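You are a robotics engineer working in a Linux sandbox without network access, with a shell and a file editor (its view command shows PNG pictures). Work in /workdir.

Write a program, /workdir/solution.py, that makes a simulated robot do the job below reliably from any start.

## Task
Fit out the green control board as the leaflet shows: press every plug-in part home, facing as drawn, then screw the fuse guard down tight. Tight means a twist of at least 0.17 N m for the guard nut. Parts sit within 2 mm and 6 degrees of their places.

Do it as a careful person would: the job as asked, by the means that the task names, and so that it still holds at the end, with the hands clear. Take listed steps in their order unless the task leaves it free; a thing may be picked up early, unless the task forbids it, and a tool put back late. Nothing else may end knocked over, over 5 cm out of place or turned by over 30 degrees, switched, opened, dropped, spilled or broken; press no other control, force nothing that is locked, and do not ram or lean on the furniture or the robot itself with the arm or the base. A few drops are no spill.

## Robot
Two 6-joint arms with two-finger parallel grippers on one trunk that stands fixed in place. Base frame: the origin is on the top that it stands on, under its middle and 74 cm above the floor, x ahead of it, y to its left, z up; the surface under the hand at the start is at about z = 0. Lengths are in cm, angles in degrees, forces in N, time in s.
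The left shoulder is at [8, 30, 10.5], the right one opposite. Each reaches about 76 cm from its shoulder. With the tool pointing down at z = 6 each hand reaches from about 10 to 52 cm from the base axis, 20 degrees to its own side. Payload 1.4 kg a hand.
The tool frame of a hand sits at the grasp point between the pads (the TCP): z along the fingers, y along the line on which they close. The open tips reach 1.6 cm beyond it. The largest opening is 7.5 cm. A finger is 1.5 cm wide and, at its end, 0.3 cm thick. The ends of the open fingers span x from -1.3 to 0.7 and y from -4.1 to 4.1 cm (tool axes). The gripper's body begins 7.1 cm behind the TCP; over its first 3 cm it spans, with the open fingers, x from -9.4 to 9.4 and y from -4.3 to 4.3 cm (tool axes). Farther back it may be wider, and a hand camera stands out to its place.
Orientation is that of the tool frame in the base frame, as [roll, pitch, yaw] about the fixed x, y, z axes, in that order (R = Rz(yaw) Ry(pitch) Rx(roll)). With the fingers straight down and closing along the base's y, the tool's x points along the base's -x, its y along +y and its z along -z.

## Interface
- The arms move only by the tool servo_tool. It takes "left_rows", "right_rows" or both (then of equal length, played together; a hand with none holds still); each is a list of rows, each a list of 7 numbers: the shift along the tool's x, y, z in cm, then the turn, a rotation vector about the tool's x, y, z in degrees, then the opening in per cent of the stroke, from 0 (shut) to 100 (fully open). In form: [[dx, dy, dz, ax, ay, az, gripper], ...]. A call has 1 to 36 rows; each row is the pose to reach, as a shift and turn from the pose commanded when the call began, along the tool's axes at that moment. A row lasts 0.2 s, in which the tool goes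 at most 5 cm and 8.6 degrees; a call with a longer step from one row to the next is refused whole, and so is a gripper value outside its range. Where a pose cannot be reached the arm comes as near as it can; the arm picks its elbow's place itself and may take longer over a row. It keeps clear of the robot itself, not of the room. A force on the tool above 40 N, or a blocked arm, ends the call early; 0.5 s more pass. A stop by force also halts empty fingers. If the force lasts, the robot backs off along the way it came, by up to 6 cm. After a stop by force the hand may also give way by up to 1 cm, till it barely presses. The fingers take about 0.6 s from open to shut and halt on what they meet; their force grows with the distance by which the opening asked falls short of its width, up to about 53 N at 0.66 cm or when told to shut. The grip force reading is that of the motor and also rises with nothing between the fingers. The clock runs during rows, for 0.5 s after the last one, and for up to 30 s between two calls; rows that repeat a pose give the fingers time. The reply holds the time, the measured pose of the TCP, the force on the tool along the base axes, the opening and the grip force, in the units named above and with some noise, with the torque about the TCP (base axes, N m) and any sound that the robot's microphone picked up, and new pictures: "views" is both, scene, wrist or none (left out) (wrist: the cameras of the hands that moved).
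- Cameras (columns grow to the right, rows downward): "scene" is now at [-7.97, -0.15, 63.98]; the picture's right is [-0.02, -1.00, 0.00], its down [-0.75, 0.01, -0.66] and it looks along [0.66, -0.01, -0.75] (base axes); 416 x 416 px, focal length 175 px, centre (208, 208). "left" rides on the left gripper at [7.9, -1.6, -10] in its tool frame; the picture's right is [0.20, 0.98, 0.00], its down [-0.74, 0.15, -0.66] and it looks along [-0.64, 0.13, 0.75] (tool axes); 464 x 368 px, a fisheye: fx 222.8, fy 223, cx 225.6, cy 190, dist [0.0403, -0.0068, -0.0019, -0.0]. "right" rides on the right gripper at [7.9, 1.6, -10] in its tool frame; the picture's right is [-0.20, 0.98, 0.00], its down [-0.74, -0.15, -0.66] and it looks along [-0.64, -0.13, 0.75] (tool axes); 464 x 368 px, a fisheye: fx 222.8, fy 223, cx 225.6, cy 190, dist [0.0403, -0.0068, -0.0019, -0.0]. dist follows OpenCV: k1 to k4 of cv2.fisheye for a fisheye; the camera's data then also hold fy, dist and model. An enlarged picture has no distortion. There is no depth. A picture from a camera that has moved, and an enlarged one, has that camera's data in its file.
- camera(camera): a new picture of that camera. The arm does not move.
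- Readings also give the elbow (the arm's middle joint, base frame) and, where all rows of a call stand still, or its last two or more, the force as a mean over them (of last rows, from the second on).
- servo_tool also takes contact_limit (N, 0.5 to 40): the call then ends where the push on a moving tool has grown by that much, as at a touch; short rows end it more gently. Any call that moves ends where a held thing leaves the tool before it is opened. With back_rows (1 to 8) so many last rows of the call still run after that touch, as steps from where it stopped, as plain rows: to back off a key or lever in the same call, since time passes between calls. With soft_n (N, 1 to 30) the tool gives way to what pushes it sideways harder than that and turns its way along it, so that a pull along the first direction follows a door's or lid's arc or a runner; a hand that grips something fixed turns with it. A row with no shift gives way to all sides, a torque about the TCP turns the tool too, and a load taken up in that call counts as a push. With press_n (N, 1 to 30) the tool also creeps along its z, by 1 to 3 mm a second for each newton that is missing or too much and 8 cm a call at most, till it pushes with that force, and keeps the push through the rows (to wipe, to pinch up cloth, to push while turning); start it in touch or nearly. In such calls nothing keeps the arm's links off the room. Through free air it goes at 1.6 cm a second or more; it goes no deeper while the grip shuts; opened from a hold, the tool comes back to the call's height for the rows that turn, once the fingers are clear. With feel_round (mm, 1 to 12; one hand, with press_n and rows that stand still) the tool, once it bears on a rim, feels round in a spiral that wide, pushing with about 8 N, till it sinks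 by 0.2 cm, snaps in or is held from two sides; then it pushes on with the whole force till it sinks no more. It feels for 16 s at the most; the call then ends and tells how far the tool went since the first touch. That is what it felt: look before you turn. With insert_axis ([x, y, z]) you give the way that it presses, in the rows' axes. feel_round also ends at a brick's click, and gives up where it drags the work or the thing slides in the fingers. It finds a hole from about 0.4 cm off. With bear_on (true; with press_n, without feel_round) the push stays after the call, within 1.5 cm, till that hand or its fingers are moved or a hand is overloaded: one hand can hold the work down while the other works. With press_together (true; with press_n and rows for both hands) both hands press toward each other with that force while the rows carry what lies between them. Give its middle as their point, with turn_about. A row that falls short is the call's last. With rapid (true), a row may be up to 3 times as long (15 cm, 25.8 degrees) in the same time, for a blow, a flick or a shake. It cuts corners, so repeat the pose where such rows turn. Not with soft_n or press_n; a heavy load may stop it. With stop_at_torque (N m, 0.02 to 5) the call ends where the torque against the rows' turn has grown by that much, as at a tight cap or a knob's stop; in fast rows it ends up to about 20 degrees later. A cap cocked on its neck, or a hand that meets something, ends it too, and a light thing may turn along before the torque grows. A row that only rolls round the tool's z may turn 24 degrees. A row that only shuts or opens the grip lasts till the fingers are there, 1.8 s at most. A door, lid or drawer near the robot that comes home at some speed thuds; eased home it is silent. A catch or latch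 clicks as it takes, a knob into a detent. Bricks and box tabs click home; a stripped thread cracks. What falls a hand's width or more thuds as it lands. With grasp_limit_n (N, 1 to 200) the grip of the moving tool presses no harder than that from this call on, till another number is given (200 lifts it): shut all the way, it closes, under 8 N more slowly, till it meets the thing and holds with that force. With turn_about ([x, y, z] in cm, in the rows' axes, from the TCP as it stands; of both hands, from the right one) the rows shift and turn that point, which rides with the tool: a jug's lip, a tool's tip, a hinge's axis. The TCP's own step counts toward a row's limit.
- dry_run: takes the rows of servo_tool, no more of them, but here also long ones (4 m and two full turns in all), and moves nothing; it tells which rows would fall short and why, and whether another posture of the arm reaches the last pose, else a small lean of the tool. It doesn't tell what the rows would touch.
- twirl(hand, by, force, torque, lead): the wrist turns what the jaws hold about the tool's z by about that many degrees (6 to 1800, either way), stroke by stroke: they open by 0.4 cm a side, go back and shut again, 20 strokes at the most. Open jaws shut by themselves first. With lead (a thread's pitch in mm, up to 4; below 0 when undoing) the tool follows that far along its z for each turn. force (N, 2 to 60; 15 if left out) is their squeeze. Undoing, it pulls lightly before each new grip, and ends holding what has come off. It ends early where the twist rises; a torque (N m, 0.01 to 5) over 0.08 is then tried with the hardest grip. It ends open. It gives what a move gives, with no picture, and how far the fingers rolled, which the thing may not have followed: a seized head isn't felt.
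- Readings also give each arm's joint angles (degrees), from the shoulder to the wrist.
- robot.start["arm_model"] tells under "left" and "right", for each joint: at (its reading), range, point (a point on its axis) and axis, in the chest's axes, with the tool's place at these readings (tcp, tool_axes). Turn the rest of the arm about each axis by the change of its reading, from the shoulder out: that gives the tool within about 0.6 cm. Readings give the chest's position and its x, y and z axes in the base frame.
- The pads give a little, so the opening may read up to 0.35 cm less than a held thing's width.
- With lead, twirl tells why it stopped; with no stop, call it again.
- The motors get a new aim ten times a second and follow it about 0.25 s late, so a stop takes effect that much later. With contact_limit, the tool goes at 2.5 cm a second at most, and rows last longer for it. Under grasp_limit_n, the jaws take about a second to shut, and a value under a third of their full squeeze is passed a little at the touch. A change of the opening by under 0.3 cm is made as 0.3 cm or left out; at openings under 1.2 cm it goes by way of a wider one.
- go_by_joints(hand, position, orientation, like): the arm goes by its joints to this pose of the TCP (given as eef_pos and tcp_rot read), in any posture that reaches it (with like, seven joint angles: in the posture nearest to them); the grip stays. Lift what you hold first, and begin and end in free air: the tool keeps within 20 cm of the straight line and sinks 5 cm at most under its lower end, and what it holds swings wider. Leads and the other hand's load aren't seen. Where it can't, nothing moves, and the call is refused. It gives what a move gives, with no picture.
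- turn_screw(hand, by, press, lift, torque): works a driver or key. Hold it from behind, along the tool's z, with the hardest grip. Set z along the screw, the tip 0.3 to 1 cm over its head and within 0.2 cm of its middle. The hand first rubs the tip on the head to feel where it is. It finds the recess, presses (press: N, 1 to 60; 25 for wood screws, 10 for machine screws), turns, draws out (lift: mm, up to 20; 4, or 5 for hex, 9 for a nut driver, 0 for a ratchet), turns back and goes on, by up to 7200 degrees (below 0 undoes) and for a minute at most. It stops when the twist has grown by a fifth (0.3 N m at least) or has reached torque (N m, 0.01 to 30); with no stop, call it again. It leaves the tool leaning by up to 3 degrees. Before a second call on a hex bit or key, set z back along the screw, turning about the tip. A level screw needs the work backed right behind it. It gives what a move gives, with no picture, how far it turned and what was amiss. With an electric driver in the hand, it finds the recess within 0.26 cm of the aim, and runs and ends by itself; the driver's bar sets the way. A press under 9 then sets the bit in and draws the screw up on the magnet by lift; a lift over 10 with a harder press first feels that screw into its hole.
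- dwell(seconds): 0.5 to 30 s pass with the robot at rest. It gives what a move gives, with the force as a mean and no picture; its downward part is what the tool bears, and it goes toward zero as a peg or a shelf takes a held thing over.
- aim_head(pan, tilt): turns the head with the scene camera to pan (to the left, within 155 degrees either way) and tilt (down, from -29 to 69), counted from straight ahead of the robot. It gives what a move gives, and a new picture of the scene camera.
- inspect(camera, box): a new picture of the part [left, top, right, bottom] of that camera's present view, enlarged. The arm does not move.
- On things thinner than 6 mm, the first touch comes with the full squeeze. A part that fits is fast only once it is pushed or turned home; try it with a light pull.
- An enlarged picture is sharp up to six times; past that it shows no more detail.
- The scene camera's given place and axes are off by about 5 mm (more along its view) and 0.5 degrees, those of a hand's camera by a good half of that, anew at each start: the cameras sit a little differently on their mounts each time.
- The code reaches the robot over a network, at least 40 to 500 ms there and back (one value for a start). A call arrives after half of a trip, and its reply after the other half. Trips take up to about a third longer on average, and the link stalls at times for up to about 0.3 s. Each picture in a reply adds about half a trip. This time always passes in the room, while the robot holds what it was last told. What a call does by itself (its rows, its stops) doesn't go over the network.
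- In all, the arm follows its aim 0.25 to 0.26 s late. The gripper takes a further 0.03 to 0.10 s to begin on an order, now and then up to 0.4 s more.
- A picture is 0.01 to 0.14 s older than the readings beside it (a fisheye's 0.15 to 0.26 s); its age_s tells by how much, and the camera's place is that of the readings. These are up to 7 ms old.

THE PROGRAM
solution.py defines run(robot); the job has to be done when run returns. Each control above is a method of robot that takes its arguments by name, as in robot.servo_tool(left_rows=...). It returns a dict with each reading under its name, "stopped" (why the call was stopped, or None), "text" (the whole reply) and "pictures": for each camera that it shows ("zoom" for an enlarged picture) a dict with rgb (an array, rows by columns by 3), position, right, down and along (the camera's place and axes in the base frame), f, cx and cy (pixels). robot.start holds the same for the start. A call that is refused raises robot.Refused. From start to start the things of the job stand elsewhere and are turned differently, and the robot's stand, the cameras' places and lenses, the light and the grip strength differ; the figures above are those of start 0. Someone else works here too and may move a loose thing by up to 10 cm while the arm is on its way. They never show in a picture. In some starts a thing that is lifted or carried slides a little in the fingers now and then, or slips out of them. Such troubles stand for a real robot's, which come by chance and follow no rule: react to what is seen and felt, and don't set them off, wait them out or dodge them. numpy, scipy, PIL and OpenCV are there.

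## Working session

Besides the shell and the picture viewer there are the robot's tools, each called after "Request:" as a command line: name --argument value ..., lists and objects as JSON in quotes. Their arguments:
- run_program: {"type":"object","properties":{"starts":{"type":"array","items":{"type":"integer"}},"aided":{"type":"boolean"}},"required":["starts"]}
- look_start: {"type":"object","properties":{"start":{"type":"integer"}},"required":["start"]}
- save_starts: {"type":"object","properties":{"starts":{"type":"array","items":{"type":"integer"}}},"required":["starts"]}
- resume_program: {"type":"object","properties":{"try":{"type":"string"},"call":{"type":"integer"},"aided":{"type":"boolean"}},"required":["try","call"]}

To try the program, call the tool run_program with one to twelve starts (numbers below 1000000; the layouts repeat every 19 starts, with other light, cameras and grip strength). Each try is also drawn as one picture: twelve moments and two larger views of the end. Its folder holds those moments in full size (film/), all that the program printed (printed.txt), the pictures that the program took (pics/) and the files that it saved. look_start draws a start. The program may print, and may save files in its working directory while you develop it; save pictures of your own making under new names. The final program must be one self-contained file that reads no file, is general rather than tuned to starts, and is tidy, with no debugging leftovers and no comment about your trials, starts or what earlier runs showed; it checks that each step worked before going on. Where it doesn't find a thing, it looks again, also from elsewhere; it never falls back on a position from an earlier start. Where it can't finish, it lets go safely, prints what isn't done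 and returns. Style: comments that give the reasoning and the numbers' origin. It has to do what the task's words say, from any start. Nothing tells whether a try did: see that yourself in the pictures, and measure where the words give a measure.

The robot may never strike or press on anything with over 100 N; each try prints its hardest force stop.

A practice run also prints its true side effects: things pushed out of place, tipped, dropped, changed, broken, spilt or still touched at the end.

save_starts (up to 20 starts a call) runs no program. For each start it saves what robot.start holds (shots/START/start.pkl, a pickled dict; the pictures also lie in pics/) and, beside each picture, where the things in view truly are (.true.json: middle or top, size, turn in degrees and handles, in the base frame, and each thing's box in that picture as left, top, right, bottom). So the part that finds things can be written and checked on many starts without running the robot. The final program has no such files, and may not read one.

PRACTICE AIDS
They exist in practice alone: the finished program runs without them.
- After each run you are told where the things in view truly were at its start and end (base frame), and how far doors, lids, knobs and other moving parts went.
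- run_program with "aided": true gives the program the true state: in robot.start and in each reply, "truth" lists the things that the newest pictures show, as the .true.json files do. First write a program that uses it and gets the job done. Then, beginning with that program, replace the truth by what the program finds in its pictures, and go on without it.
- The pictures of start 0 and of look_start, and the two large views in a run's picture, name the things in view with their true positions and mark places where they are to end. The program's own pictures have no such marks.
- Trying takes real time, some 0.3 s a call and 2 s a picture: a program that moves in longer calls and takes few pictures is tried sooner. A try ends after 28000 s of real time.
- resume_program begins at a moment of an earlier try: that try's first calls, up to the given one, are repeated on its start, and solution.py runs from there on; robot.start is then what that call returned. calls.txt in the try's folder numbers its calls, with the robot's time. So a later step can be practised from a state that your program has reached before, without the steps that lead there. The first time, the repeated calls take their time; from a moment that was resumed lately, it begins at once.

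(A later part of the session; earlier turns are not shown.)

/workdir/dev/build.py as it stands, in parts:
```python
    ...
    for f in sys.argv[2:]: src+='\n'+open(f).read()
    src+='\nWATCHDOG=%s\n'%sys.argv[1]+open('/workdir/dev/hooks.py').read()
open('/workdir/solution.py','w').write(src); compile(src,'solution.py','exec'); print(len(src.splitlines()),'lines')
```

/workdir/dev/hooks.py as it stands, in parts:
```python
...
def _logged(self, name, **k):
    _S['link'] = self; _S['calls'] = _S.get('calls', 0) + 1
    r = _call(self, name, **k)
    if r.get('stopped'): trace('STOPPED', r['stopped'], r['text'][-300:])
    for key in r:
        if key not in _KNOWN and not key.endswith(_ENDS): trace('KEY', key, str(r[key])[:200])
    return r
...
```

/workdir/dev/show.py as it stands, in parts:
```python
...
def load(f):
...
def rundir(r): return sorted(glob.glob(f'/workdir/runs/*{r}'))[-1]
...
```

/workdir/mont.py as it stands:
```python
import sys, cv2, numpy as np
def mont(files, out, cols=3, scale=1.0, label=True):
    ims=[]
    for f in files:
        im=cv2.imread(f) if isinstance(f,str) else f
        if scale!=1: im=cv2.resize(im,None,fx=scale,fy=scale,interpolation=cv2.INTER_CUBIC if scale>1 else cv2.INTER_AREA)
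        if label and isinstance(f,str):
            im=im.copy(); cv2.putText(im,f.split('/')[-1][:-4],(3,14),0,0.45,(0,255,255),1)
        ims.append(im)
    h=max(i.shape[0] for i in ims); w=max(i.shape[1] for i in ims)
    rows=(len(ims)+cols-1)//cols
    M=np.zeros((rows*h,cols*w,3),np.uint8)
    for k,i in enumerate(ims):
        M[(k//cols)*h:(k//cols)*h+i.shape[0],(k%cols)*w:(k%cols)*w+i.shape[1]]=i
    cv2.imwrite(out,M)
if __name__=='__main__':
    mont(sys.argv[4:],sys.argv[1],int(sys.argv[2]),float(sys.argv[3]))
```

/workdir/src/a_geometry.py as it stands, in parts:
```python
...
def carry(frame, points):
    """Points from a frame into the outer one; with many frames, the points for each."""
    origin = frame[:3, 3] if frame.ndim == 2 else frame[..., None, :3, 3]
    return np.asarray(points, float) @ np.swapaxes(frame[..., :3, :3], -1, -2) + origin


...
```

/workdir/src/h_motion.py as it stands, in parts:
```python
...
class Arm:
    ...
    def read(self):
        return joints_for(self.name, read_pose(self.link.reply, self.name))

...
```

Request:
run_program --starts '[0,8]'

```text
start 0: the program ran to its end; ended at 241 s after 167 calls; force stops 0; side effects: none; picture: runs/013_start0/film.png
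truly, at the start (base frame, cm): white standoff middle [26.8, -15.4, 2.3], turned -126.0 degrees; white standoff middle [22.6, -35.7, 1.7], turned 45.0 degrees; fuse guard middle [36.6, -30.4, 2.3], turned -90.0 degrees; yellow fuse middle [51.9, 21.3, 0.5], turned 101.0 degrees; green fuse middle [41.6, 41.1, 0.5], turned 111.0 degrees; orange fuse middle [48.4, -11.3, 0.5], turned -171.0 degrees; blue fuse middle [43.6, 9.9, 0.5], turned 146.0 degrees; driver module middle [48.0, 30.3, 1.3], turned -1.0 degrees; driver module middle [25.8, 38.4, 1.4], turned -159.0 degrees; driver module middle [50.7, 29.2, 1.4], turned -169.0 degrees; cube relay middle [27.7, 35.3, 1.8], turned 89.0 degrees; cube relay middle [48.7, 12.1, 1.7], turned 96.0 degrees; processor module middle [19.2, 11.9, 1.1], turned 144.0 degrees; radio module middle [42.3, 0.7, 1.1], turned -52.0 degrees; arming plug middle [51.0, -1.1, 0.7], turned 114.0 degrees; guard nut middle [44.3, -23.0, 0.8], turned -16.0 degrees
truly, at the end (base frame, cm): white standoff middle [22.6, -35.7, 1.7], turned 45.0 degrees; fuse guard middle [36.6, -30.4, 2.3], turned -90.0 degrees; green fuse middle [41.6, 41.1, 0.5], turned 111.0 degrees; orange fuse middle [48.4, -11.3, 0.5], turned -171.0 degrees; blue fuse middle [43.6, 9.9, 0.5], turned 146.0 degrees; driver module middle [48.0, 30.3, 1.3], turned -1.0 degrees; driver module middle [25.8, 38.4, 1.4], turned -159.0 degrees; driver module middle [50.7, 29.2, 1.4], turned -169.0 degrees; cube relay middle [27.7, 35.3, 1.8], turned 89.0 degrees; cube relay middle [48.7, 12.1, 1.7], turned 96.0 degrees; processor module middle [19.2, 11.9, 1.1], turned 144.0 degrees; radio module middle [42.3, 0.7, 1.1], turned -52.0 degrees; arming plug middle [51.0,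 -1.1, 0.7], turned 114.0 degrees; guard nut middle [21.4, -40.7, 0.8], turned 24.0 degrees
not done: yellow fuse

start 8: the program ran to its end; ended at 178 s after 142 calls; force stops 0; side effects: none; picture: runs/013_start8/film.png
truly, at the start (base frame, cm): white standoff middle [19.4, -39.1, 1.7], turned -117.0 degrees; fuse guard middle [31.6, -35.4, 2.3], turned -90.0 degrees; yellow fuse middle [43.7, 19.9, 0.5], turned 17.0 degrees; green fuse middle [41.0, 29.3, 1.0], turned 70.0 degrees; orange fuse middle [46.4, 12.8, 0.5], turned 100.0 degrees; blue fuse middle [27.3, 6.4, 1.0], turned -90.0 degrees; driver module middle [42.5, 3.9, 1.4], turned -112.0 degrees; driver module middle [15.8, 24.7, 1.4], turned 16.0 degrees; driver module middle [18.8, 6.6, 1.4], turned -176.0 degrees; cube relay middle [19.2, -6.0, 3.1], turned 103.0 degrees; cube relay middle [33.2, 2.4, 3.1], turned -5.0 degrees; processor module middle [16.3, 7.9, 1.1], turned -113.0 degrees; radio module middle [37.0, 14.1, 2.2], turned 177.0 degrees; arming plug middle [31.0, 19.2, 2.3], turned 83.0 degrees; guard nut middle [25.9, -22.7, 0.8], turned -86.0 degrees; guard nut middle [23.6, -48.6, 0.8], turned 97.0 degrees
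truly, at the end (base frame, cm): white standoff middle [18.1, -42.8, 1.7], turned 111.0 degrees; fuse guard middle [31.6, -35.4, 2.3], turned -90.0 degrees; yellow fuse middle [43.7, 19.9, 0.5], turned 17.0 degrees; green fuse middle [41.0, 29.3, 1.0], turned 70.0 degrees; orange fuse middle [46.4, 12.8, 0.5], turned 100.0 degrees; blue fuse middle [27.3, 6.4, 1.0], turned -90.0 degrees; driver module middle [42.5, 3.9, 1.4], turned -112.0 degrees; driver module middle [15.8, 24.7, 1.4], turned 16.0 degrees; driver module middle [18.8, 6.6, 1.4], turned -176.0 degrees; cube relay middle [19.2, -6.0, 3.1], turned 103.0 degrees; cube relay middle [33.2, 2.4, 3.1], turned -5.0 degrees; processor module middle [16.3, 7.9, 1.1], turned -113.0 degrees; radio module middle [37.0, 14.1, 2.2], turned 177.0 degrees; arming plug middle [31.0, 19.2, 2.3], turned 83.0 degrees; guard nut middle [23.6, -48.6, 0.8], turned 97.0 degrees
not done: yellow fuse
```

```bash
cd /workdir && cut -c1-230 runs/013_start0/log.txt | grep -v candidate | head -120
```

```text
   2 c2 KEY left joints allow a turn about the tool's z of [120.0, -120.0]
   5 c3 KEY left joints allow a turn about the tool's z of [100.0, -100.0]
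   7 c5 KEY right joints allow a turn about the tool's z of [120.0, -120.0]
   9 c6 KEY right joints allow a turn about the tool's z of [100.0, -100.0]
  11 c8 KEY 5.01 times; it has an f, cx and cy of its own 
  11 c9 KEY 5.01 times; it has an f, cx and cy of its own 
  11 c10 KEY 5.01 times; it has an f, cx and cy of its own 
  11 c11 KEY 5.01 times; it has an f, cx and cy of its own 
  11 c12 KEY 5.01 times; it has an f, cx and cy of its own 
  11 c13 KEY 5.01 times; it has an f, cx and cy of its own 
  11 c14 KEY 5.01 times; it has an f, cx and cy of its own 
  11 c15 KEY 5.01 times; it has an f, cx and cy of its own 
  11 c16 KEY 5.01 times; it has an f, cx and cy of its own 
  11 c17 KEY 5.01 times; it has an f, cx and cy of its own 
  11 c17   #2 board sup 0.85
  11 c17 go left 1 [-35.18  14.82  63.68  92.52 -18.72 -99.28]
  20 c18 KEY left joints allow a turn about the tool's z of [230.0, -10.0]
  20 c19 KEY 1.33 times; it has an f, cx and cy of its own 
  20 c19   #3 calibration sup 0.72
  20 c19 calibration 6.17 [ 0.55 -0.54 -0.02  0.   -0.01 -0.11  0.02  0.23  0.55  0.57  0.08 -0.07  0.62  0.29  0.15 -0.18  0.37  0.05  0.    0.    0.    0.    0.    0.    0.    0.    0.    0.    0.    0.  ]
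  20 c19 go left 1 [-88.19 -12.05 114.94  53.9   42.45 106.98]
  23 c20 KEY left joints allow a turn about the tool's z of [120.0, -130.0]
  26 c21 KEY left joints allow a turn about the tool's z of [10.0, -240.0]
  26 c22 KEY 1.32 times; it has an f, cx and cy of its own 
  26 c22   #4 calibration sup 0.76
  26 c23 KEY 2.66 times; it has an f, cx and cy of its own 
  26 c23   #5 fingers sup 0.14
  26 c23 calibration 1.42 [ 0.1  -0.5  -0.   -0.    0.   -0.91  0.95  0.24  1.19  1.67 -1.78 -1.28  0.09  0.28  0.05 -0.25  0.21  0.55  0.    0.    0.    0.    0.    0.    0.    0.    0.    0.    0.    0.  ]
  26 c23 go left 2 [ -56.09  -39.81  134.42   34.06    6.64 -103.33]
  30 c24 KEY left joints allow a turn about the tool's z of [60.0, -170.0]
  32 c25 KEY left joints allow a turn about the tool's z of [100.0, -100.0]
  35 c26 KEY left joints allow a turn about the tool's z of [230.0, -10.0]
  35 c27 KEY 1.37 times; it has an f, cx and cy of its own 
  35 c27   #6 calibration sup 0.74
  35 c28 KEY 2.71 times; it has an f, cx and cy of its own 
  35 c28   #7 fingers sup 0.84
  35 c28 calibration 0.90 [ 0.   -0.48  0.    0.01  0.   -0.62  0.37  0.51  0.34  2.7  -1.44 -2.21  0.02  0.26  0.12 -0.25  0.03 -0.21  0.    0.    0.    0.    0.    0.    0.    0.    0.    0.    0.    0.  ]
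  35 c28 go left 1 [-20.08 -11.92 113.3   50.65 -41.38 -66.52]
  38 c29 KEY left joints allow a turn about the tool's z of [190.0, -50.0]
  38 c30 KEY 1.33 times; it has an f, cx and cy of its own 
  38 c30   #8 calibration sup 0.77
  38 c30 calibration 1.92 [-0.14 -0.12  0.    0.01  0.01 -0.01  0.06 -0.51  1.16  2.8  -1.19 -2.78  0.02  0.26  0.18 -0.4  -0.15 -0.38  0.    0.    0.    0.    0.    0.    0.    0.    0.    0.    0.    0.  ]
  38 c30 go left 1 [-71.63   4.99  77.25  78.87  21.7   -4.  ]
  41 c31 KEY left joints allow a turn about the tool's z of [120.0, -120.0]
  41 c32 KEY 1.34 times; it has an f, cx and cy of its own 
  41 c32   #9 calibration sup 0.71
  41 c33 KEY 2.68 times; it has an f, cx and cy of its own 
  41 c33   #10 fingers sup 0.79
  41 c33 calibration 2.03 [-0.06 -0.51  0.    0.01  0.01 -0.44  0.31  0.53  0.23  2.9  -1.52 -2.31  0.01  0.26  0.09 -0.14  0.09 -0.27  0.    0.    0.    0.    0.    0.    0.    0.    0.    0.    0.    0.  ]
  41 c33 go left 1 [-50.35 -11.86  96.69  64.91  -8.82  69.86]
  44 c34 KEY left joints allow a turn about the tool's z of [40.0, -200.0]
  44 c35 KEY 1.35 times; it has an f, cx and cy of its own 
  44 c35   #11 calibration sup 0.34
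  44 c36 KEY 2.70 times; it has an f, cx and cy of its own 
  44 c36   #12 fingers sup 0.83
  44 c36 calibration 1.90 [-0.05 -0.51  0.    0.01  0.01 -0.45  0.31  0.52  0.24  2.9  -1.51 -2.34  0.03  0.27  0.11 -0.1   0.05 -0.24  0.    0.    0.    0.    0.    0.    0.    0.    0.    0.    0.    0.  ]
  44 c36 go left 1 [-61.45  15.46  58.72  95.35   5.52 107.89]
  47 c37 KEY left joints allow a turn about the tool's z of [0.0, -70.0]
  47 c38 KEY 1.34 times; it has an f, cx and cy of its own 
  47 c38   #13 calibration sup 0.64
  47 c38 calibration 1.82 [-0.07 -0.5   0.01  0.02  0.01 -0.29  0.24  0.64 -0.03  3.25 -1.51 -2.59  0.03  0.26  0.13 -0.16 -0.02 -0.29  0.    0.    0.    0.    0.    0.    0.    0.    0.    0.    0.    0.  ]
  47 c38 go left 1 [  0. -40.  85.  10.   0.   0.]
  50 c39 KEY left joints allow a turn about the tool's z of [60.0, -180.0]
  52 c40 KEY left joints allow a turn about the tool's z of [100.0, -100.0]
  52 c40 go right 1 [ 24.82  -3.94  84.76  87.55  18.48 106.76]
  55 c41 KEY right joints allow a turn about the tool's z of [10.0, -240.0]
  55 c42 KEY 1.36 times; it has an f, cx and cy of its own 
  55 c42   #14 calibration sup 0.78
  55 c42 calibration 1.85 [-0.03 -0.41  0.01  0.03  0.02 -0.44  0.34  0.61 -0.    3.3  -1.48 -2.45  0.04  0.26  0.12 -0.17 -0.07 -0.25  0.19  0.08  0.29  0.28 -0.45 -0.48 -0.1   0.43  0.2  -0.36  0.15 -0.27]
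  55 c42 go right 2 [  70.96  -49.49  132.59   56.18  -23.53 -111.55]
  59 c43 KEY right joints allow a turn about the tool's z of [110.0, -110.0]
  62 c44 KEY right joints allow a turn about the tool's z of [250.0, 0.0]
  62 c45 KEY 1.36 times; it has an f, cx and cy of its own 
  62 c45   #15 calibration sup 0.76
  62 c46 KEY 2.63 times; it has an f, cx and cy of its own 
  62 c46   #16 fingers sup 0.82
  62 c46 calibration 1.73 [ 0.71  0.02  0.01  0.02  0.01  0.54  1.49  0.68 -0.07  3.22 -1.47 -2.21  0.03  0.26  0.13 -0.12 -0.04 -0.28  1.81 -0.2  -0.37  0.32 -2.64 -1.59  0.43 -0.29 -0.27 -0.5  -0.09 -0.04]
  62 c46 go right 1 [ 86.06  16.47  77.57  93.42 -43.26 -10.16]
  65 c47 KEY right joints allow a turn about the tool's z of [130.0, -110.0]
  65 c48 KEY 1.34 times; it has an f, cx and cy of its own 
  65 c48   #17 calibration sup 0.63
  65 c49 KEY 2.74 times; it has an f, cx and cy of its own 
  65 c49   #18 fingers sup 0.68
  65 c49 calibration 1.54 [ 0.84  0.18  0.01  0.01  0.02  1.14  1.79  0.63 -0.02  3.26 -1.5  -2.49  0.03  0.26  0.13 -0.16 -0.03 -0.29  1.2   0.23  0.1  -0.63 -2.26 -2.62  0.36 -0.18 -0.39 -0.26 -0.39 -0.04]
  65 c49 go right 1 [ 51.64 -22.83 103.85  66.81  -8.91  43.31]
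  69 c50 KEY right joints allow a turn about the tool's z of [70.0, -180.0]
  69 c51 KEY 1.35 times; it has an f, cx and cy of its own 
  69 c51   #19 calibration sup 0.68
  69 c51 calibration 1.51 [ 0.83  0.18  0.01  0.01  0.01  1.14  1.77  0.63 -0.02  3.26 -1.5  -2.51  0.03  0.26  0.13 -0.16 -0.03 -0.29  1.25  0.04  0.23 -0.68 -2.27 -2.72  0.36 -0.18 -0.37 -0.25 -0.33  0.02]
  69 c51 go right 1 [ 45.46   6.34  68.19  94.46   5.34 -78.66]
  72 c52 KEY right joints allow a turn about the tool's z of [200.0, -40.0]
  72 c53 KEY 1.35 times; it has an f, cx and cy of its own 
  72 c53   #20 calibration sup 0.63
  72 c54 KEY 2.77 times; it has an f, cx and cy of its own 
  72 c54   #21 fingers sup 0.82
  72 c54 calibration 1.52 [ 0.83  0.19  0.01  0.02  0.02  1.04  1.77  0.61 -0.01  3.27 -1.49 -2.42  0.03  0.26  0.12 -0.16 -0.04 -0.29  1.4   0.27 -0.23 -0.21 -2.34 -2.4   0.31 -0.16 -0.29 -0.14 -0.15  0.05]
  72 c54 go right 1 [  5.27 -28.4  124.19  57.08  41.23  71.21]
  75 c55 KEY right joints allow a turn about the tool's z of [130.0, -120.0]
  78 c56 KEY right joints allow a turn about the tool's z of [40.0, -210.0]
  78 c57 KEY 1.33 times; it has an f, cx and cy of its own 
  78 c57   #22 calibration sup 0.77
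  78 c58 KEY 2.75 times; it has an f, cx and cy of its own 
  78 c58   #23 fingers sup 0.83
  78 c58 calibration 1.47 [ 0.76  0.14  0.02  0.01  0.03  0.98  1.66  0.61 -0.02  3.27 -1.5  -2.47  0.03  0.26  0.13 -0.16 -0.03 -0.29  1.29  0.63 -0.73  0.25 -2.18 -2.35  0.3  -0.16 -0.3  -0.17 -0.08  0.02]
  78 c58 go right 2 [ 93.11 -14.53 117.2   67.68 -48.03 -94.71]
  82 c59 KEY right joints allow a turn about the tool's z of [100.0, -100.0]
  84 c60 KEY right joints allow a turn about the tool's z of [170.0, -70.0]
  87 c61 KEY right joints allow a turn about the tool's z of [230.0, -20.0]
  87 c62 KEY 1.35 times; it has an f, cx and cy of its own 
  87 c62   #24 calibration sup 0.79
  87 c62 calibration 1.50 [ 0.68  0.07  0.01  0.01  0.03  0.91  1.52  0.63 -0.02  3.26 -1.5  -2.53  0.03  0.26  0.13 -0.16 -0.03 -0.29  1.19  0.27 -0.32  0.12 -2.09 -2.42  0.3  -0.16 -0.31 -0.24 -0.02  0.04]
  87 c62 go right 1 [  0. -40.  85.  10.   0.   0.]
  90 c63 KEY right joints allow a turn about the tool's z of [170.0, -70.0]
  92 c64 KEY right joints allow a turn about the tool's z of [100.0, -100.0]
  94 c66 KEY 5.01 times; it has an f, cx and cy of its own 
  94 c67 KEY 5.01 times; it has an f, cx and cy of its own 
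  94 c68 KEY 5.01 times; it has an f, cx and cy of its own 
  94 c69 KEY 5.01 times; it has an f, cx and cy of its own 
  94 c70 KEY 5.01 times; it has an f, cx and cy of its own 
  94 c71 KEY 5.01 times; it has an f, cx and cy of its own 
```

View /workdir/runs/013_start0/film.png

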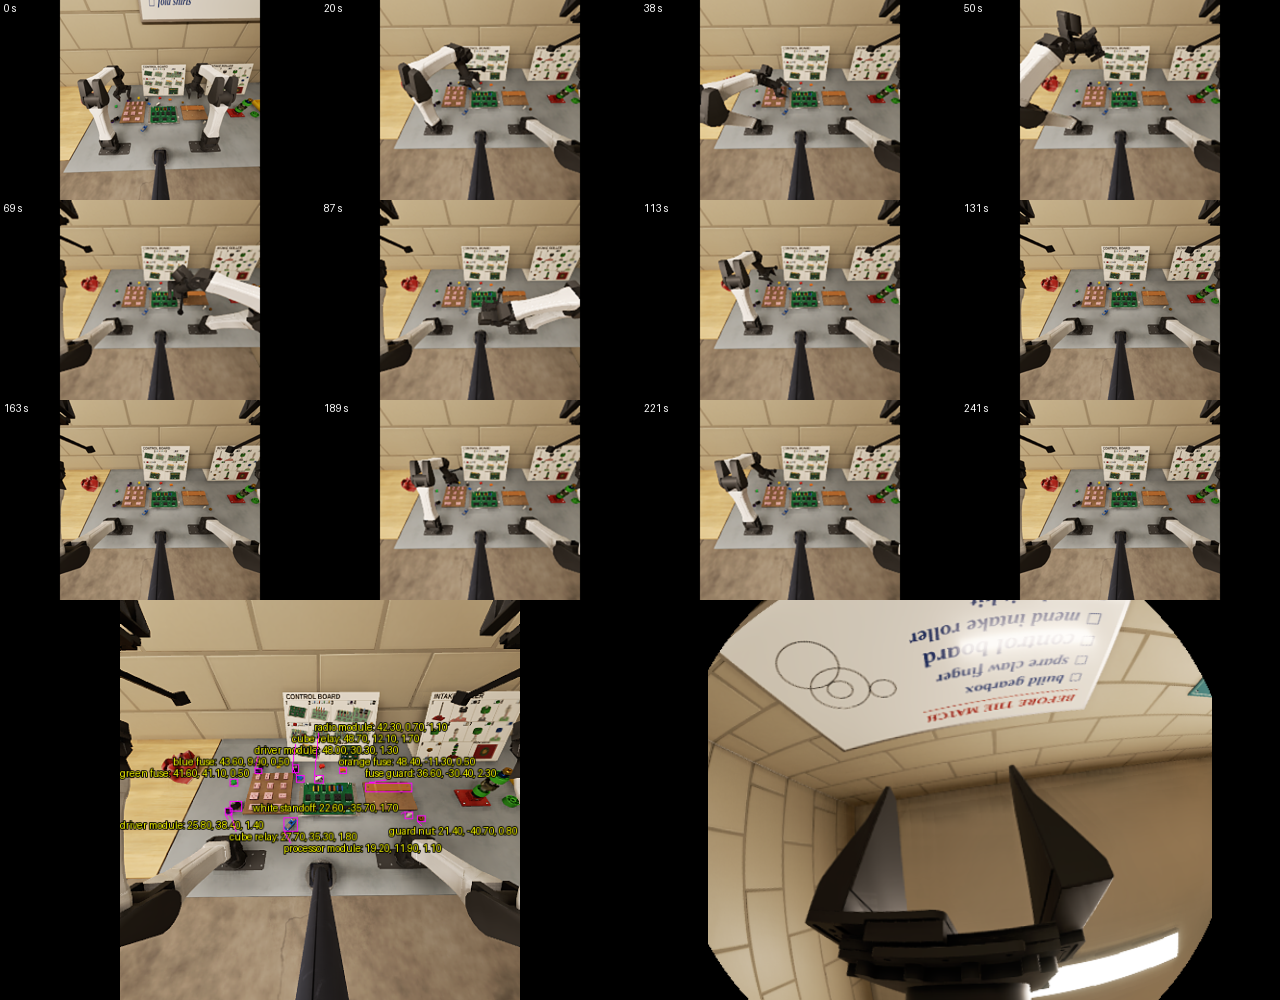

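```bash
cd /workdir && python - <<'E'
s=open('dev/hooks.py').read()
s=s.replace("if key not in _KNOWN and not key.endswith(_ENDS):","if key not in _KNOWN and not key.endswith(_ENDS) and 'joints allow' not in key and 'times; it' not in key:")
open('dev/hooks.py','w').write(s)
E
cat > L <<'E'
#!/bin/bash
# L run_suffix [grep -E pattern to keep] 
f=$(ls -d /workdir/runs/*$1 | tail -1)/log.txt
grep -v -E 'candidate|KEY .*(joints allow|times; it)' $f | grep -E "${2:-.}" | cut -c1-${W:-200}
E
chmod +x L; ./L 013_start0 | sed -n '62,110p'; echo; ./L 013_start8 | sed -n '50,100p'
```

```text
 116 c80   #28 examine yellow fuse sup 0.48 merit 5.16
 116 c80 facings yellow fuse 6.38
 116 c80   #29 follow yellow fuse sup 0.72 merit 6.38
 116 c80 chain 7.19 left w 2.9 dip 0.6 z [-1.   0.   0.3] right w 0.9 dip 1.5 z [ 0.   0.3 -1. ]
 116 c80 plan yellow fuse left 2.2 0.7 right inf 0.7 [('left', 3952), ('right', 1914)]
 116 c80 go left 2 [   0.55   35.32   64.58   76.28  -13.32 -102.38]
 121 c83 facings yellow fuse 11.96
 121 c83 again 0.57 5.58 0.57 5.61
 121 c83   #30 follow yellow fuse sup 0.57 merit 5.58
 121 c83 take [-0.29  0.29 -0.73] 1.31
 124 c84 plan yellow fuse left inf 0.7 right inf 0.7 None
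 124 c84 plan yellow fuse left inf 0.7 right inf 0.7 None
 124 c84 TROUBLE no way is found to hold the yellow fuse
 126 c85 go left 1 [  0. -40.  85.  10.   0.   0.]
 131 c97   #32 head sup 0.85
 131 c97 rack 0.78 [35.09 23.04 -0.77]
 131 c97 tray 0.67 [ 33.59 -30.64  -0.33]
 131 c97   #33 survey
 131 c97 survey board [31.3 -3.6  3. ] rack [34.6 22.8  1. ] tray [ 33.4 -30.5   1.1] guard [ 37.  -30.4   2.2] relay [26.9 35.7  1.1] blue fuse [42.6 10.1  0.9] relay [48.1 12.5  1.5] nut [ 44.2 -22.
 131 c97 STEP yellow fuse 130.60
 131 c97 go left 1 [  4.4   25.98  71.58  69.44 -16.53 -66.97]
 148 c99 go left 2 [ -17.61   34.2    52.91   90.65   23.23 -104.27]
 151 c102   #34 examine yellow fuse sup 0.80 merit 5.95
 151 c102 facings yellow fuse 5.95
 151 c102   #35 follow yellow fuse sup 0.80 merit 5.95
 151 c102 chain 6.06 left w 2.9 dip 0.9 z [1.  0.  0.3] right w 0.9 dip 1.5 z [ 0.  -0.3 -1. ]
 151 c102 plan yellow fuse left 1.0 0.7 right inf 0.7 [('left', 5790), ('right', 1733)]
 151 c102 go left 1 [   0.91   36.82   61.73   79.15  -15.08 -101.67]
 154 c104 facings yellow fuse 12.83
 154 c104   #36 follow yellow fuse sup 0.60 merit 6.89
 154 c104 take [-0.17  0.27 -0.92] 3.03
 156 c105 plan yellow fuse left inf 0.7 right inf 0.7 None
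 156 c105 plan yellow fuse left inf 0.7 right inf 0.7 None
 156 c105 TROUBLE no way is found to hold the yellow fuse
 159 c106 go left 1 [  0. -40.  85.  10.   0.   0.]
 162 c107 astray left [ 2.18  0.18  1.05 -1.77 -0.47  0.11]
 163 c118   #38 head sup 0.85
 163 c118 rack 0.78 [35.05 23.03 -0.69]
 163 c118 tray 0.67 [ 33.61 -30.64  -0.38]
 163 c118   #39 survey
 163 c118 survey board [31.3 -3.6  3. ] rack [34.6 22.8  1. ] tray [ 33.4 -30.5   1.2] guard [ 37.  -30.4   2.2] relay [26.9 35.7  1.1] blue fuse [42.6 10.1  0.9] relay [48.1 12.5  1.5] processor [18.
 163 c118 STEP yellow fuse 163.20
 163 c118 go left 1 [  4.43  26.05  71.46  69.49 -16.54 -66.94]
 180 c121 go left 2 [ -17.57   34.26   52.81   90.67   23.23 -104.22]
 183 c124   #40 examine yellow fuse sup 0.79 merit 5.83
 183 c124 facings yellow fuse 5.84
 183 c124   #41 follow yellow fuse sup 0.79 merit 5.84
 183 c124 chain 6.16 left w 2.9 dip 0.6 z [1.  0.  0.3] right w 0.9 dip 1.5 z [ 0.   0.3 -1. ]
 183 c124 plan yellow fuse left 1.2 0.7 right inf 0.7 [('left', 5784), ('right', 1914)]

  75 c60 go right 1 [  4.13   1.2   88.76  95.53  39.66 -28.14]
  78 c62   #24 calibration sup 0.73
  78 c62 calibration 1.03 [-0.18  1.26  0.01  0.02  0.08  1.43  1.14  0.94  0.01  0.95 -0.74  1.16  0.01  0.08  0.07  0.09 -0.06  0.28  0.53  0.6   0.03 -1.1   0.06 -0.33  0.1   0.03 -0.28 -0.19 -0.2 
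  78 c62 go right 1 [  0. -40.  85.  10.   0.   0.]
  83 c74   #26 head sup 0.83
  83 c74 rack 0.79 [30.78 18.23 -0.81]
  83 c74 tray 0.66 [ 28.89 -35.4   -0.44]
  83 c74   #27 survey
  83 c74 survey board [26.8 -8.3  3. ] rack [30.3 18.   1. ] tray [ 28.6 -35.2   1.2] guard [ 32.2 -35.2   2.2] blue fuse [27.3  6.7  0.8] processor [16.5  8.2  0.5] standoff [ 19.2 -43.4   0.7] relay
  83 c74 STEP yellow fuse 82.60
  83 c74 go left 1 [  3.74  20.96  77.66  76.98 -17.37 -62.35]
 100 c76 go left 2 [-22.14  23.1   68.89  87.91  22.99 -92.49]
 102 c79   #28 examine yellow fuse sup 0.68 merit 6.01
 102 c79   #29 rack sup 0.61
 102 c79 facings yellow fuse 6.17
 102 c79   #30 follow yellow fuse sup 0.79 merit 6.17
 102 c79 plan yellow fuse left inf 0.7 right inf 0.5 None
 102 c79 plan yellow fuse left inf 0.7 right inf 0.5 None
 102 c79 TROUBLE no way is found to hold the yellow fuse
 102 c79 go left 1 [  0. -40.  85.  10.   0.   0.]
 108 c91   #32 head sup 0.83
 108 c91 rack 0.79 [30.72 18.23 -0.74]
 108 c91 tray 0.66 [ 28.9  -35.41  -0.46]
 108 c91   #33 survey
 108 c91 survey board [26.8 -8.3  3. ] rack [30.3 18.   1. ] tray [ 28.6 -35.1   1.2] guard [ 32.2 -35.2   2.2] blue fuse [27.3  6.7  0.8] processor [16.5  8.2  0.5] radio [37.1 14.6  1.9] standoff [ 
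 108 c91 STEP yellow fuse 107.60
 108 c91 go left 1 [  3.78  20.92  77.7   76.98 -17.37 -62.31]
 122 c93 go left 2 [-22.11  23.04  68.98  87.88  22.99 -92.46]
 125 c96   #34 examine yellow fuse sup 0.63 merit 5.63
 125 c96   #35 rack sup 0.60
 125 c96 facings yellow fuse 6.01
 125 c96   #36 follow yellow fuse sup 0.77 merit 6.01
 125 c96 plan yellow fuse left inf 0.7 right inf 0.5 None
 125 c96 plan yellow fuse left inf 0.7 right inf 0.5 None
 125 c96 TROUBLE no way is found to hold the yellow fuse
 125 c96 go left 1 [  0. -40.  85.  10.   0.   0.]
 130 c108   #38 head sup 0.83
 130 c108 rack 0.79 [30.73 18.24 -0.75]
 130 c108 tray 0.66 [ 28.91 -35.42  -0.49]
 130 c108   #39 survey
 130 c108 survey board [26.8 -8.3  3. ] rack [30.3 18.   1. ] tray [ 28.6 -35.1   1.2] guard [ 32.2 -35.2   2.2] blue fuse [27.3  6.7  0.8] processor [16.5  8.2  0.5] relay [33.3  2.8  2.8] standoff [
 130 c108 STEP yellow fuse 130.30
 130 c108 go left 1 [  3.79  20.92  77.71  76.99 -17.37 -62.29]
 145 c110 go left 2 [-22.11  23.02  69.    87.87  22.99 -92.45]
 148 c113   #40 examine yellow fuse sup 0.68 merit 5.72
 148 c113   #41 rack sup 0.63
 148 c113 facings yellow fuse 6.04
 148 c113   #42 follow yellow fuse sup 0.79 merit 6.04
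 148 c113 plan yellow fuse left inf 0.7 right inf 0.5 None
 148 c113 plan yellow fuse left inf 0.7 right inf 0.5 None
 148 c113 TROUBLE no way is found to hold the yellow fuse
```

```bash
cd /workdir/dev && python show.py 013_start0 28 30 34 36 && cp ../tmp/a.png ../tmp/b.png && python show.py 013_start8 27 x0.9; python - <<'E'
from show import *
for r,ids in (('013_start0',(28,29,30,34,35,36)),('013_start8',(28,29,30,34))):
    for i in ids:
        d=load(glob.glob(f'{rundir(r)}/d/{i:04d}_*')[0]); print(r,i,carry(d['frame'],d['shape'].middle).round(2),d['frame'][:3,2].round(2),[ (f[:3,3]-d['frame'][:3,3]).round(2) for f in d['frames']])
E
```

```text
013_start0 28 [50.81 21.83  0.28] [ 0.22 -0.96 -0.15] [array([-0.06, -0.  , -0.02]), array([0.07, 0.  , 0.02])]
013_start0 29 [50.85 21.81  0.11] [ 0.22 -0.98 -0.02] [array([0., 0., 0.]), array([-0., -0., -0.])]
013_start0 30 [50.56 22.11 -0.62] [ 0.21 -0.98 -0.04] [array([-0.,  0., -0.])]
013_start0 34 [50.71 21.75  0.42] [ 0.21 -0.98  0.  ] [array([0.01, 0.06, 0.02]), array([-0.01, -0.05, -0.02])]
013_start0 35 [50.71 21.75  0.42] [ 0.21 -0.98  0.  ] [array([0., 0., 0.]), array([-0., -0., -0.])]
013_start0 36 [50.54 22.01 -0.5 ] [ 0.21 -0.98 -0.05] [array([-0.,  0., -0.])]
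013_start8 28 [43.29 20.46  0.27] [ 0.3  -0.95  0.04] [array([-0.02,  0.01,  0.02]), array([ 0.02, -0.01, -0.03])]
013_start8 29 [30.14 18.03  0.88] [-0. -0.  1.] [array([-0., -0., -0.]), array([0., 0., 0.])]
013_start8 30 [43.3  20.48  0.23] [ 0.3  -0.95  0.02] [array([-0., -0., -0.]), array([0., 0., 0.])]
013_start8 34 [43.3  20.53  0.22] [ 0.3  -0.95  0.08] [array([-0.01, -0.02,  0.03]), array([ 0.01,  0.02, -0.03])]
```

View /workdir/tmp/b.png

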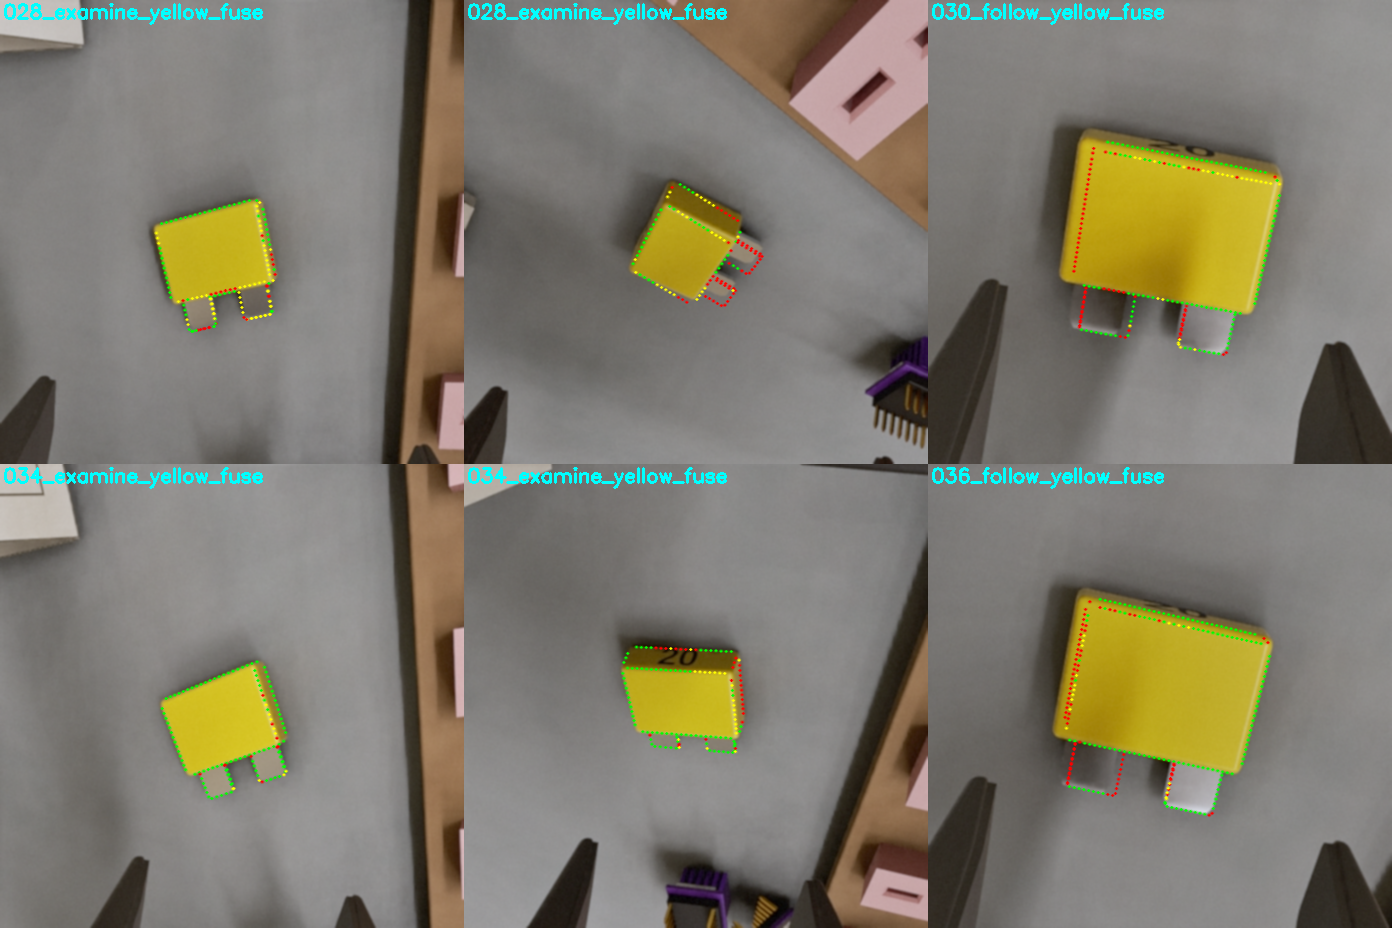

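View /workdir/tmp/a.png

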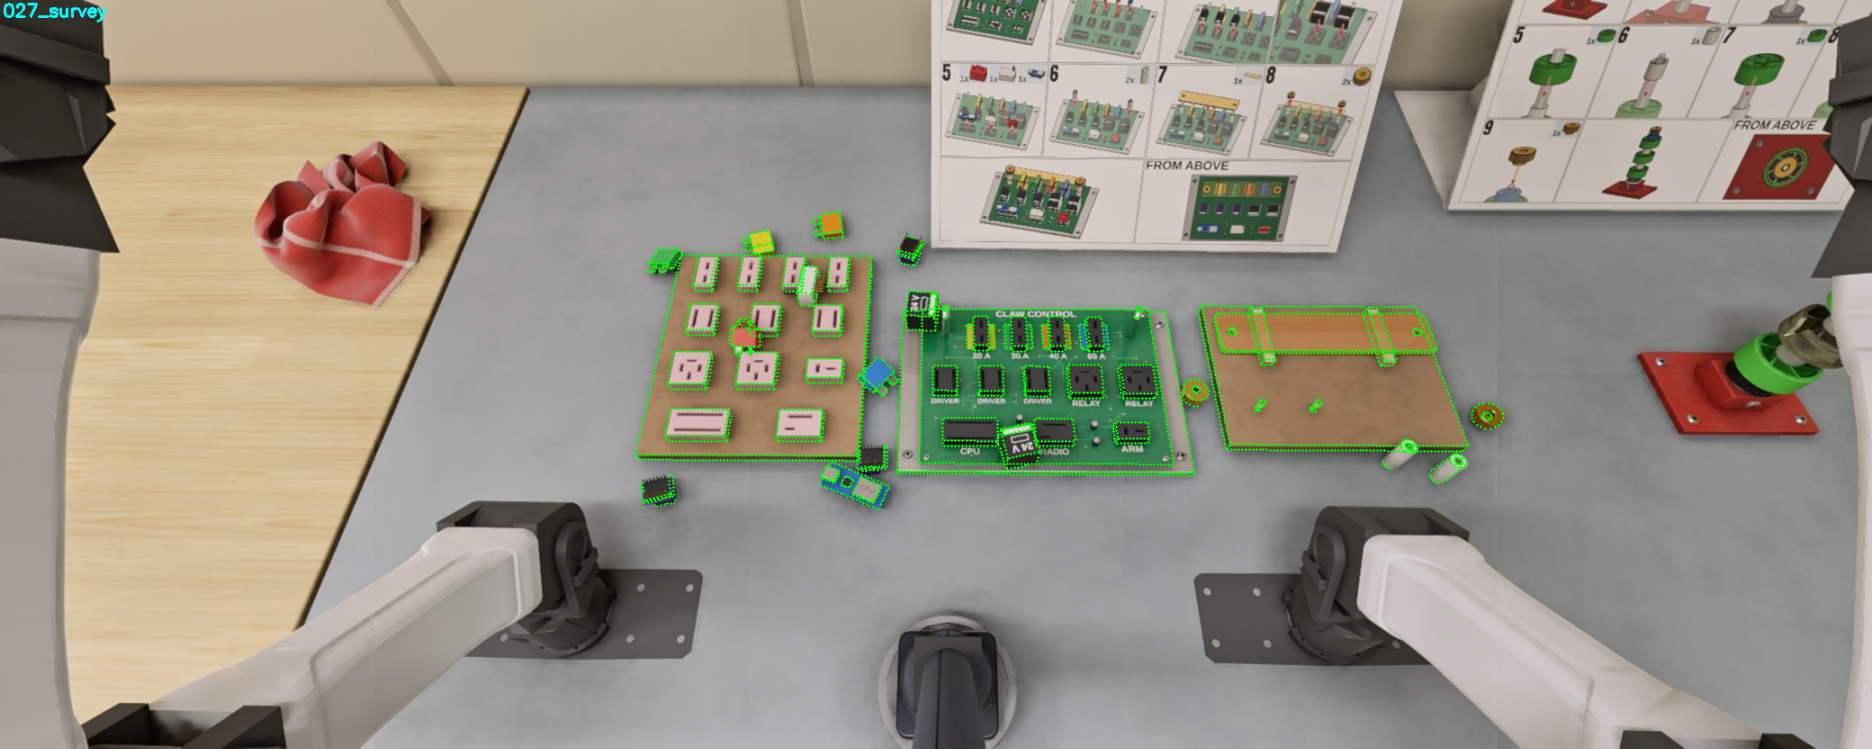

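```bash
cd /workdir/dev && cat t9.py t8.py eng.py tr.py; ls ../tmp/*.pkl | head -50
```

```text
from eng import *
from scipy.optimize import least_squares
D=[o for o in pickle.load(open('/workdir/tmp/cal.pkl','rb')) if o['support']>.55 and o['count']>120]
MASS=[0,0,1.2,0.9,.4,.4,.7]
def torque(h,q):
    L=links(h,q); P=[(L[1][:3,3]+L[2][:3,3])/2,(L[2][:3,3]+L[3][:3,3])/2,L[3][:3,3],L[4][:3,3],carry(L[6],[-3.5,0,-9])]; M=[1.4,1.0,.4,.4,.7]; first=[1,2,3,4,5]
    return np.array([sum(m*9.81/100*np.cross(p-L[j][:3,3],-Z)@(L[j][:3,:3]@AXES[j]) for p,m,f in zip(P,M,first) if f>=j) for j in range(6)])
for o in D: o['q']=joints_for(o['h'],o['read']); o['tau']=torque(o['h'],o['q']); o['lag']=o['aim']-o['q']
print('tau sd',np.std([o['tau'] for o in D],0),'mean',np.mean([o['tau'] for o in D],0))
def solve(k,terms,show=False):
    E=[o for o in D if o['k']==k]; hs=sorted({o['h'] for o in E}); n=6*len(terms)+6
    def feat(o,t):
        return {'off':np.ones(6),'tau':o['tau'],'sg':np.tanh(o['tau']/.1),'lag':np.clip(o['lag']/[.4,1,1,1.2,.8,.8],-1,1),'q':o['q']/100,'sin':np.sin(np.radians(o['q'])),'cos':np.cos(np.radians(o['q']))}[t]
    def res(x,raw=False):
        Bd=pose(spin(x[2]*Z-92*Z),[31.3+x[0],-3.8+x[1],0]); R=[]
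        for o in E:
            p=x[3+n*hs.index(o['h']):][:n]; dq=sum(p[6+6*i:12+6*i]*feat(o,t) for i,t in enumerate(terms)) if terms else 0
            C=tool_at(o['h'],o['q']+dq)@o['mount']@pose(spin(p[3:6]),p[:3]); S=Bd@o['cam']; pt=[0,0,16]
            R.append(np.r_[carry(C,pt)-carry(S,pt),spin_of(C[:3,:3]@S[:3,:3].T)])
        R=np.array(R)
        if raw: return R
        pr=np.concatenate([np.r_[x[3+n*i:][:6]/[.3,.3,.3,.4,.4,.4],x[9+n*i:][:n-6]/2] for i in range(len(hs))])
        return np.r_[(R/[.07,.07,.07,.25,.25,.25]).ravel(),pr]
    r=least_squares(res,np.zeros(3+n*len(hs)),loss='soft_l1',max_nfev=12); R=res(r.x,True)
    print(k,terms,'rms',np.sqrt((R**2).mean(0)).round(2),'board',r.x[:3].round(2))
    if show:
        for i,h in enumerate(hs):
            p=r.x[3+n*i:][:n]; print('  ',h,'cam',p[:6].round(2),*[(t,p[6+6*j:12+6*j].round(2).tolist()) for j,t in enumerate(terms)])
for t in([],['off'],['off','tau']): solve(38,t)
for k in (38,57): solve(k,['off','tau','lag','sg'],True)
solve(57,['off','tau','q'],True)
from models0 import *
B=board(PB); T0=pose(spin(-92*Z),[31.3,-3.8,0])
def coarse(view,shape,frame,others=(),span=70,rolls=(-6,-3,0,3,6),scales=(1,)):
    k=8; n=view.size//k
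    small=cv2.resize(view.rgb,(n,n),interpolation=cv2.INTER_AREA); t=tint(small)
    L=np.array([np.maximum(likeness(t,i),-3) for i in range(len(STUFFS))]); L=L-np.log(np.exp(L).mean(0))
    g=(np.stack(np.meshgrid(np.arange(-6,n+6,1.5),np.arange(-6,n+6,1.5)),-1).reshape(-1,2)+.5)*k-.5
    d,w,f,st=view.cast(g,[(shape,frame)]); m=w==0; g=g[m]; st=st[m]; P=view.eye+view.rays(g)*d[m,None]
    if len(others):
        gg=(np.stack(np.meshgrid(np.arange(n),np.arange(n)),-1).reshape(-1,2)+.5)*k-.5
        L[:,(view.cast(gg,others)[1]>=0).reshape(n,n)]=0
    L=np.pad(L,((0,0),(40,40),(40,40))); r=int(span/k); sh=np.stack(np.meshgrid(np.arange(-r,r+1),np.arange(-r,r+1)),-1).reshape(-1,2)
    c=P.mean(0); ax=unit(c-view.eye); best=(-1e9,)
    for ro in rolls:
        for sc in scales:
            D=shift(*(ax*(sc-1)*norm(c-view.eye)))@turned_about(np.eye(4),spin(ax*ro),c)
            u=np.clip(np.round((view.project(carry(D,P))+.5)/k-.5).astype(int)+40,r,n+79-r)
            s=L[st[:,None],u[:,1,None]+sh[:,1],u[:,0,None]+sh[:,0]].sum(0)
            if s.max()>best[0]: best=(s.max(),D,sh[s.argmax()])
    _,D,s=best; R=swing(ax,view.rays(view.project(c)+s*k))
    return turned_about(D@frame,R,view.eye)
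out=[];ims=[]
for k in(0,19,38,57):
  st=pickle.load(open(f'/workdir/runs/009_start{k}/start.pkl','rb'))
  for f in sorted(glob.glob(f'/workdir/runs/009_start{k}/p*.pkl')):
    p=pickle.load(open(f,'rb')); h=p['cam']; C=inverse(read_pose(st,h))@campose(st['pictures'][h])
    v=View(p,campose(p),devgrey(st['pictures'][h]['rgb'])); oth=[(fingers(PF,7.5),v.camera@inverse(C))]
    T=coarse(v,B,T0,oth,span=int(v.f*.12),scales=(.95,1,1.05))
    F=Fit([v],B,T,oth,reaches=(20,12,7,4,3),spacing=8,spread=(2,2,2,8,8,8),pivot=carry(inverse(T),v.eye+v.rays([232,232])*22))
    out.append(dict(k=k,h=h,tag=p['tag'],file=f,read=read_pose(p['read'],h),aim=p['aim'],mount=C,cam=inverse(F.frame)@v.camera,support=F.support,count=F.count,cov=F.covariance,repcam=v.camera))
pickle.dump(out,open('/workdir/tmp/cal.pkl','wb'))
s=np.array([o['support'] for o in out]); print(len(s),np.percentile(s,[0,2,5,10,50,90]))
import glob,os,sys,pickle,json,time
os.environ['OMP_NUM_THREADS']='1'; os.environ['OPENBLAS_NUM_THREADS']='1'
TRACE=[None]
def trace(*a):
    if TRACE[0]: TRACE[0](' '.join(('%.2f'%x if isinstance(x,(float,np.floating)) else np.array2string(x,precision=2,suppress_small=True,max_line_width=200) if isinstance(x,np.ndarray) else str(x)) for x in a))
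for _f in sorted(glob.glob('/workdir/src/*.py')): exec(compile(open(_f).read(),_f,'exec'),globals())
sys.path.insert(0,'/workdir')
from mont import mont
np.set_printoptions(precision=3,suppress=True,linewidth=170)
def campose(p):
    u,_,v=np.linalg.svd(np.array([p['right'],p['down'],p['along']],float).T); return pose(u@v,p['position'])
def toolpose(r,h): return pose(Rotation.from_euler('xyz',r[h+'_tcp_rot'],degrees=True).as_matrix(),r[h+'_eef_pos'])
def draw(view,shape,frame,others=(),fit=None,s=1,gamma=0.75):
    im=np.clip(view.rgb*0.5,0,1)**gamma*255; im=cv2.resize(im[:,:,::-1].astype('uint8'),None,fx=s,fy=s,interpolation=cv2.INTER_CUBIC)
    if shape is None: return im
    o=Outline(view,shape,frame,others,5)
    if len(o.points):
        o.seek(frame,3); m=o.misses(frame)
        for u,t,e in zip(view.project(carry(frame,o.points)),o.trust,m):
            c=(0,255,0) if t>.3 and abs(e)<1.2 else (0,255,255) if t>.3 else (0,0,255)
            cv2.circle(im,tuple((((u+.5)*s-.5)*16).astype(int)),14,c,-1,cv2.LINE_AA,4)
    return im
def devgrey(rgb):
    a=rgb.reshape(-1,3).astype(float); v=a.mean(1); s=(a.max(1)-a.min(1))/(a.max(1)+1)
    m=(v>75)&(v<190)&(s<0.22)
    return np.median(a[m],0)
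def watchdog(seconds):
    import threading,faulthandler
    def bite():
        time.sleep(seconds); faulthandler.dump_traceback(file=open('watchdog.txt','w')); os._exit(3)
    threading.Thread(target=bite,daemon=True).start()
def trace_fit(*a): pass
trace_view=trace_keep=trace_fit
from eng import *
def truth(k):
    T={}
    for f in glob.glob(f'/workdir/shots/{k%19}/pics/*.true.json'):
        for t in json.load(open(f))['things']: T[(t['name'],tuple(t['centre']))]=t
    return list(T.values())
if __name__=='__main__':
    import collections
    print(collections.Counter(t['name'] for k in range(19) for t in truth(k)))
    for k in range(19):
        print(k,[(t['name'][:7],t['centre'],t['yaw'],t['tilt']) for t in truth(k) if 'board' in t['name'] or 'nut' in t['name'] or 'stand' in t['name']])
../tmp/CAL.pkl
../tmp/PF1.pkl
../tmp/PF2.pkl
../tmp/PP.pkl
../tmp/boardfit.pkl
../tmp/boardviews.pkl
../tmp/cal.pkl
../tmp/fing.pkl
../tmp/partviews.pkl
../tmp/sv0.pkl
../tmp/sv1.pkl
../tmp/sv10.pkl
../tmp/sv11.pkl
../tmp/sv12.pkl
../tmp/sv13.pkl
../tmp/sv14.pkl
../tmp/sv15.pkl
../tmp/sv16.pkl
../tmp/sv17.pkl
../tmp/sv18.pkl
../tmp/sv2.pkl
../tmp/sv3.pkl
../tmp/sv4.pkl
../tmp/sv5.pkl
../tmp/sv6.pkl
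../tmp/sv7.pkl
../tmp/sv8.pkl
../tmp/sv9.pkl
```

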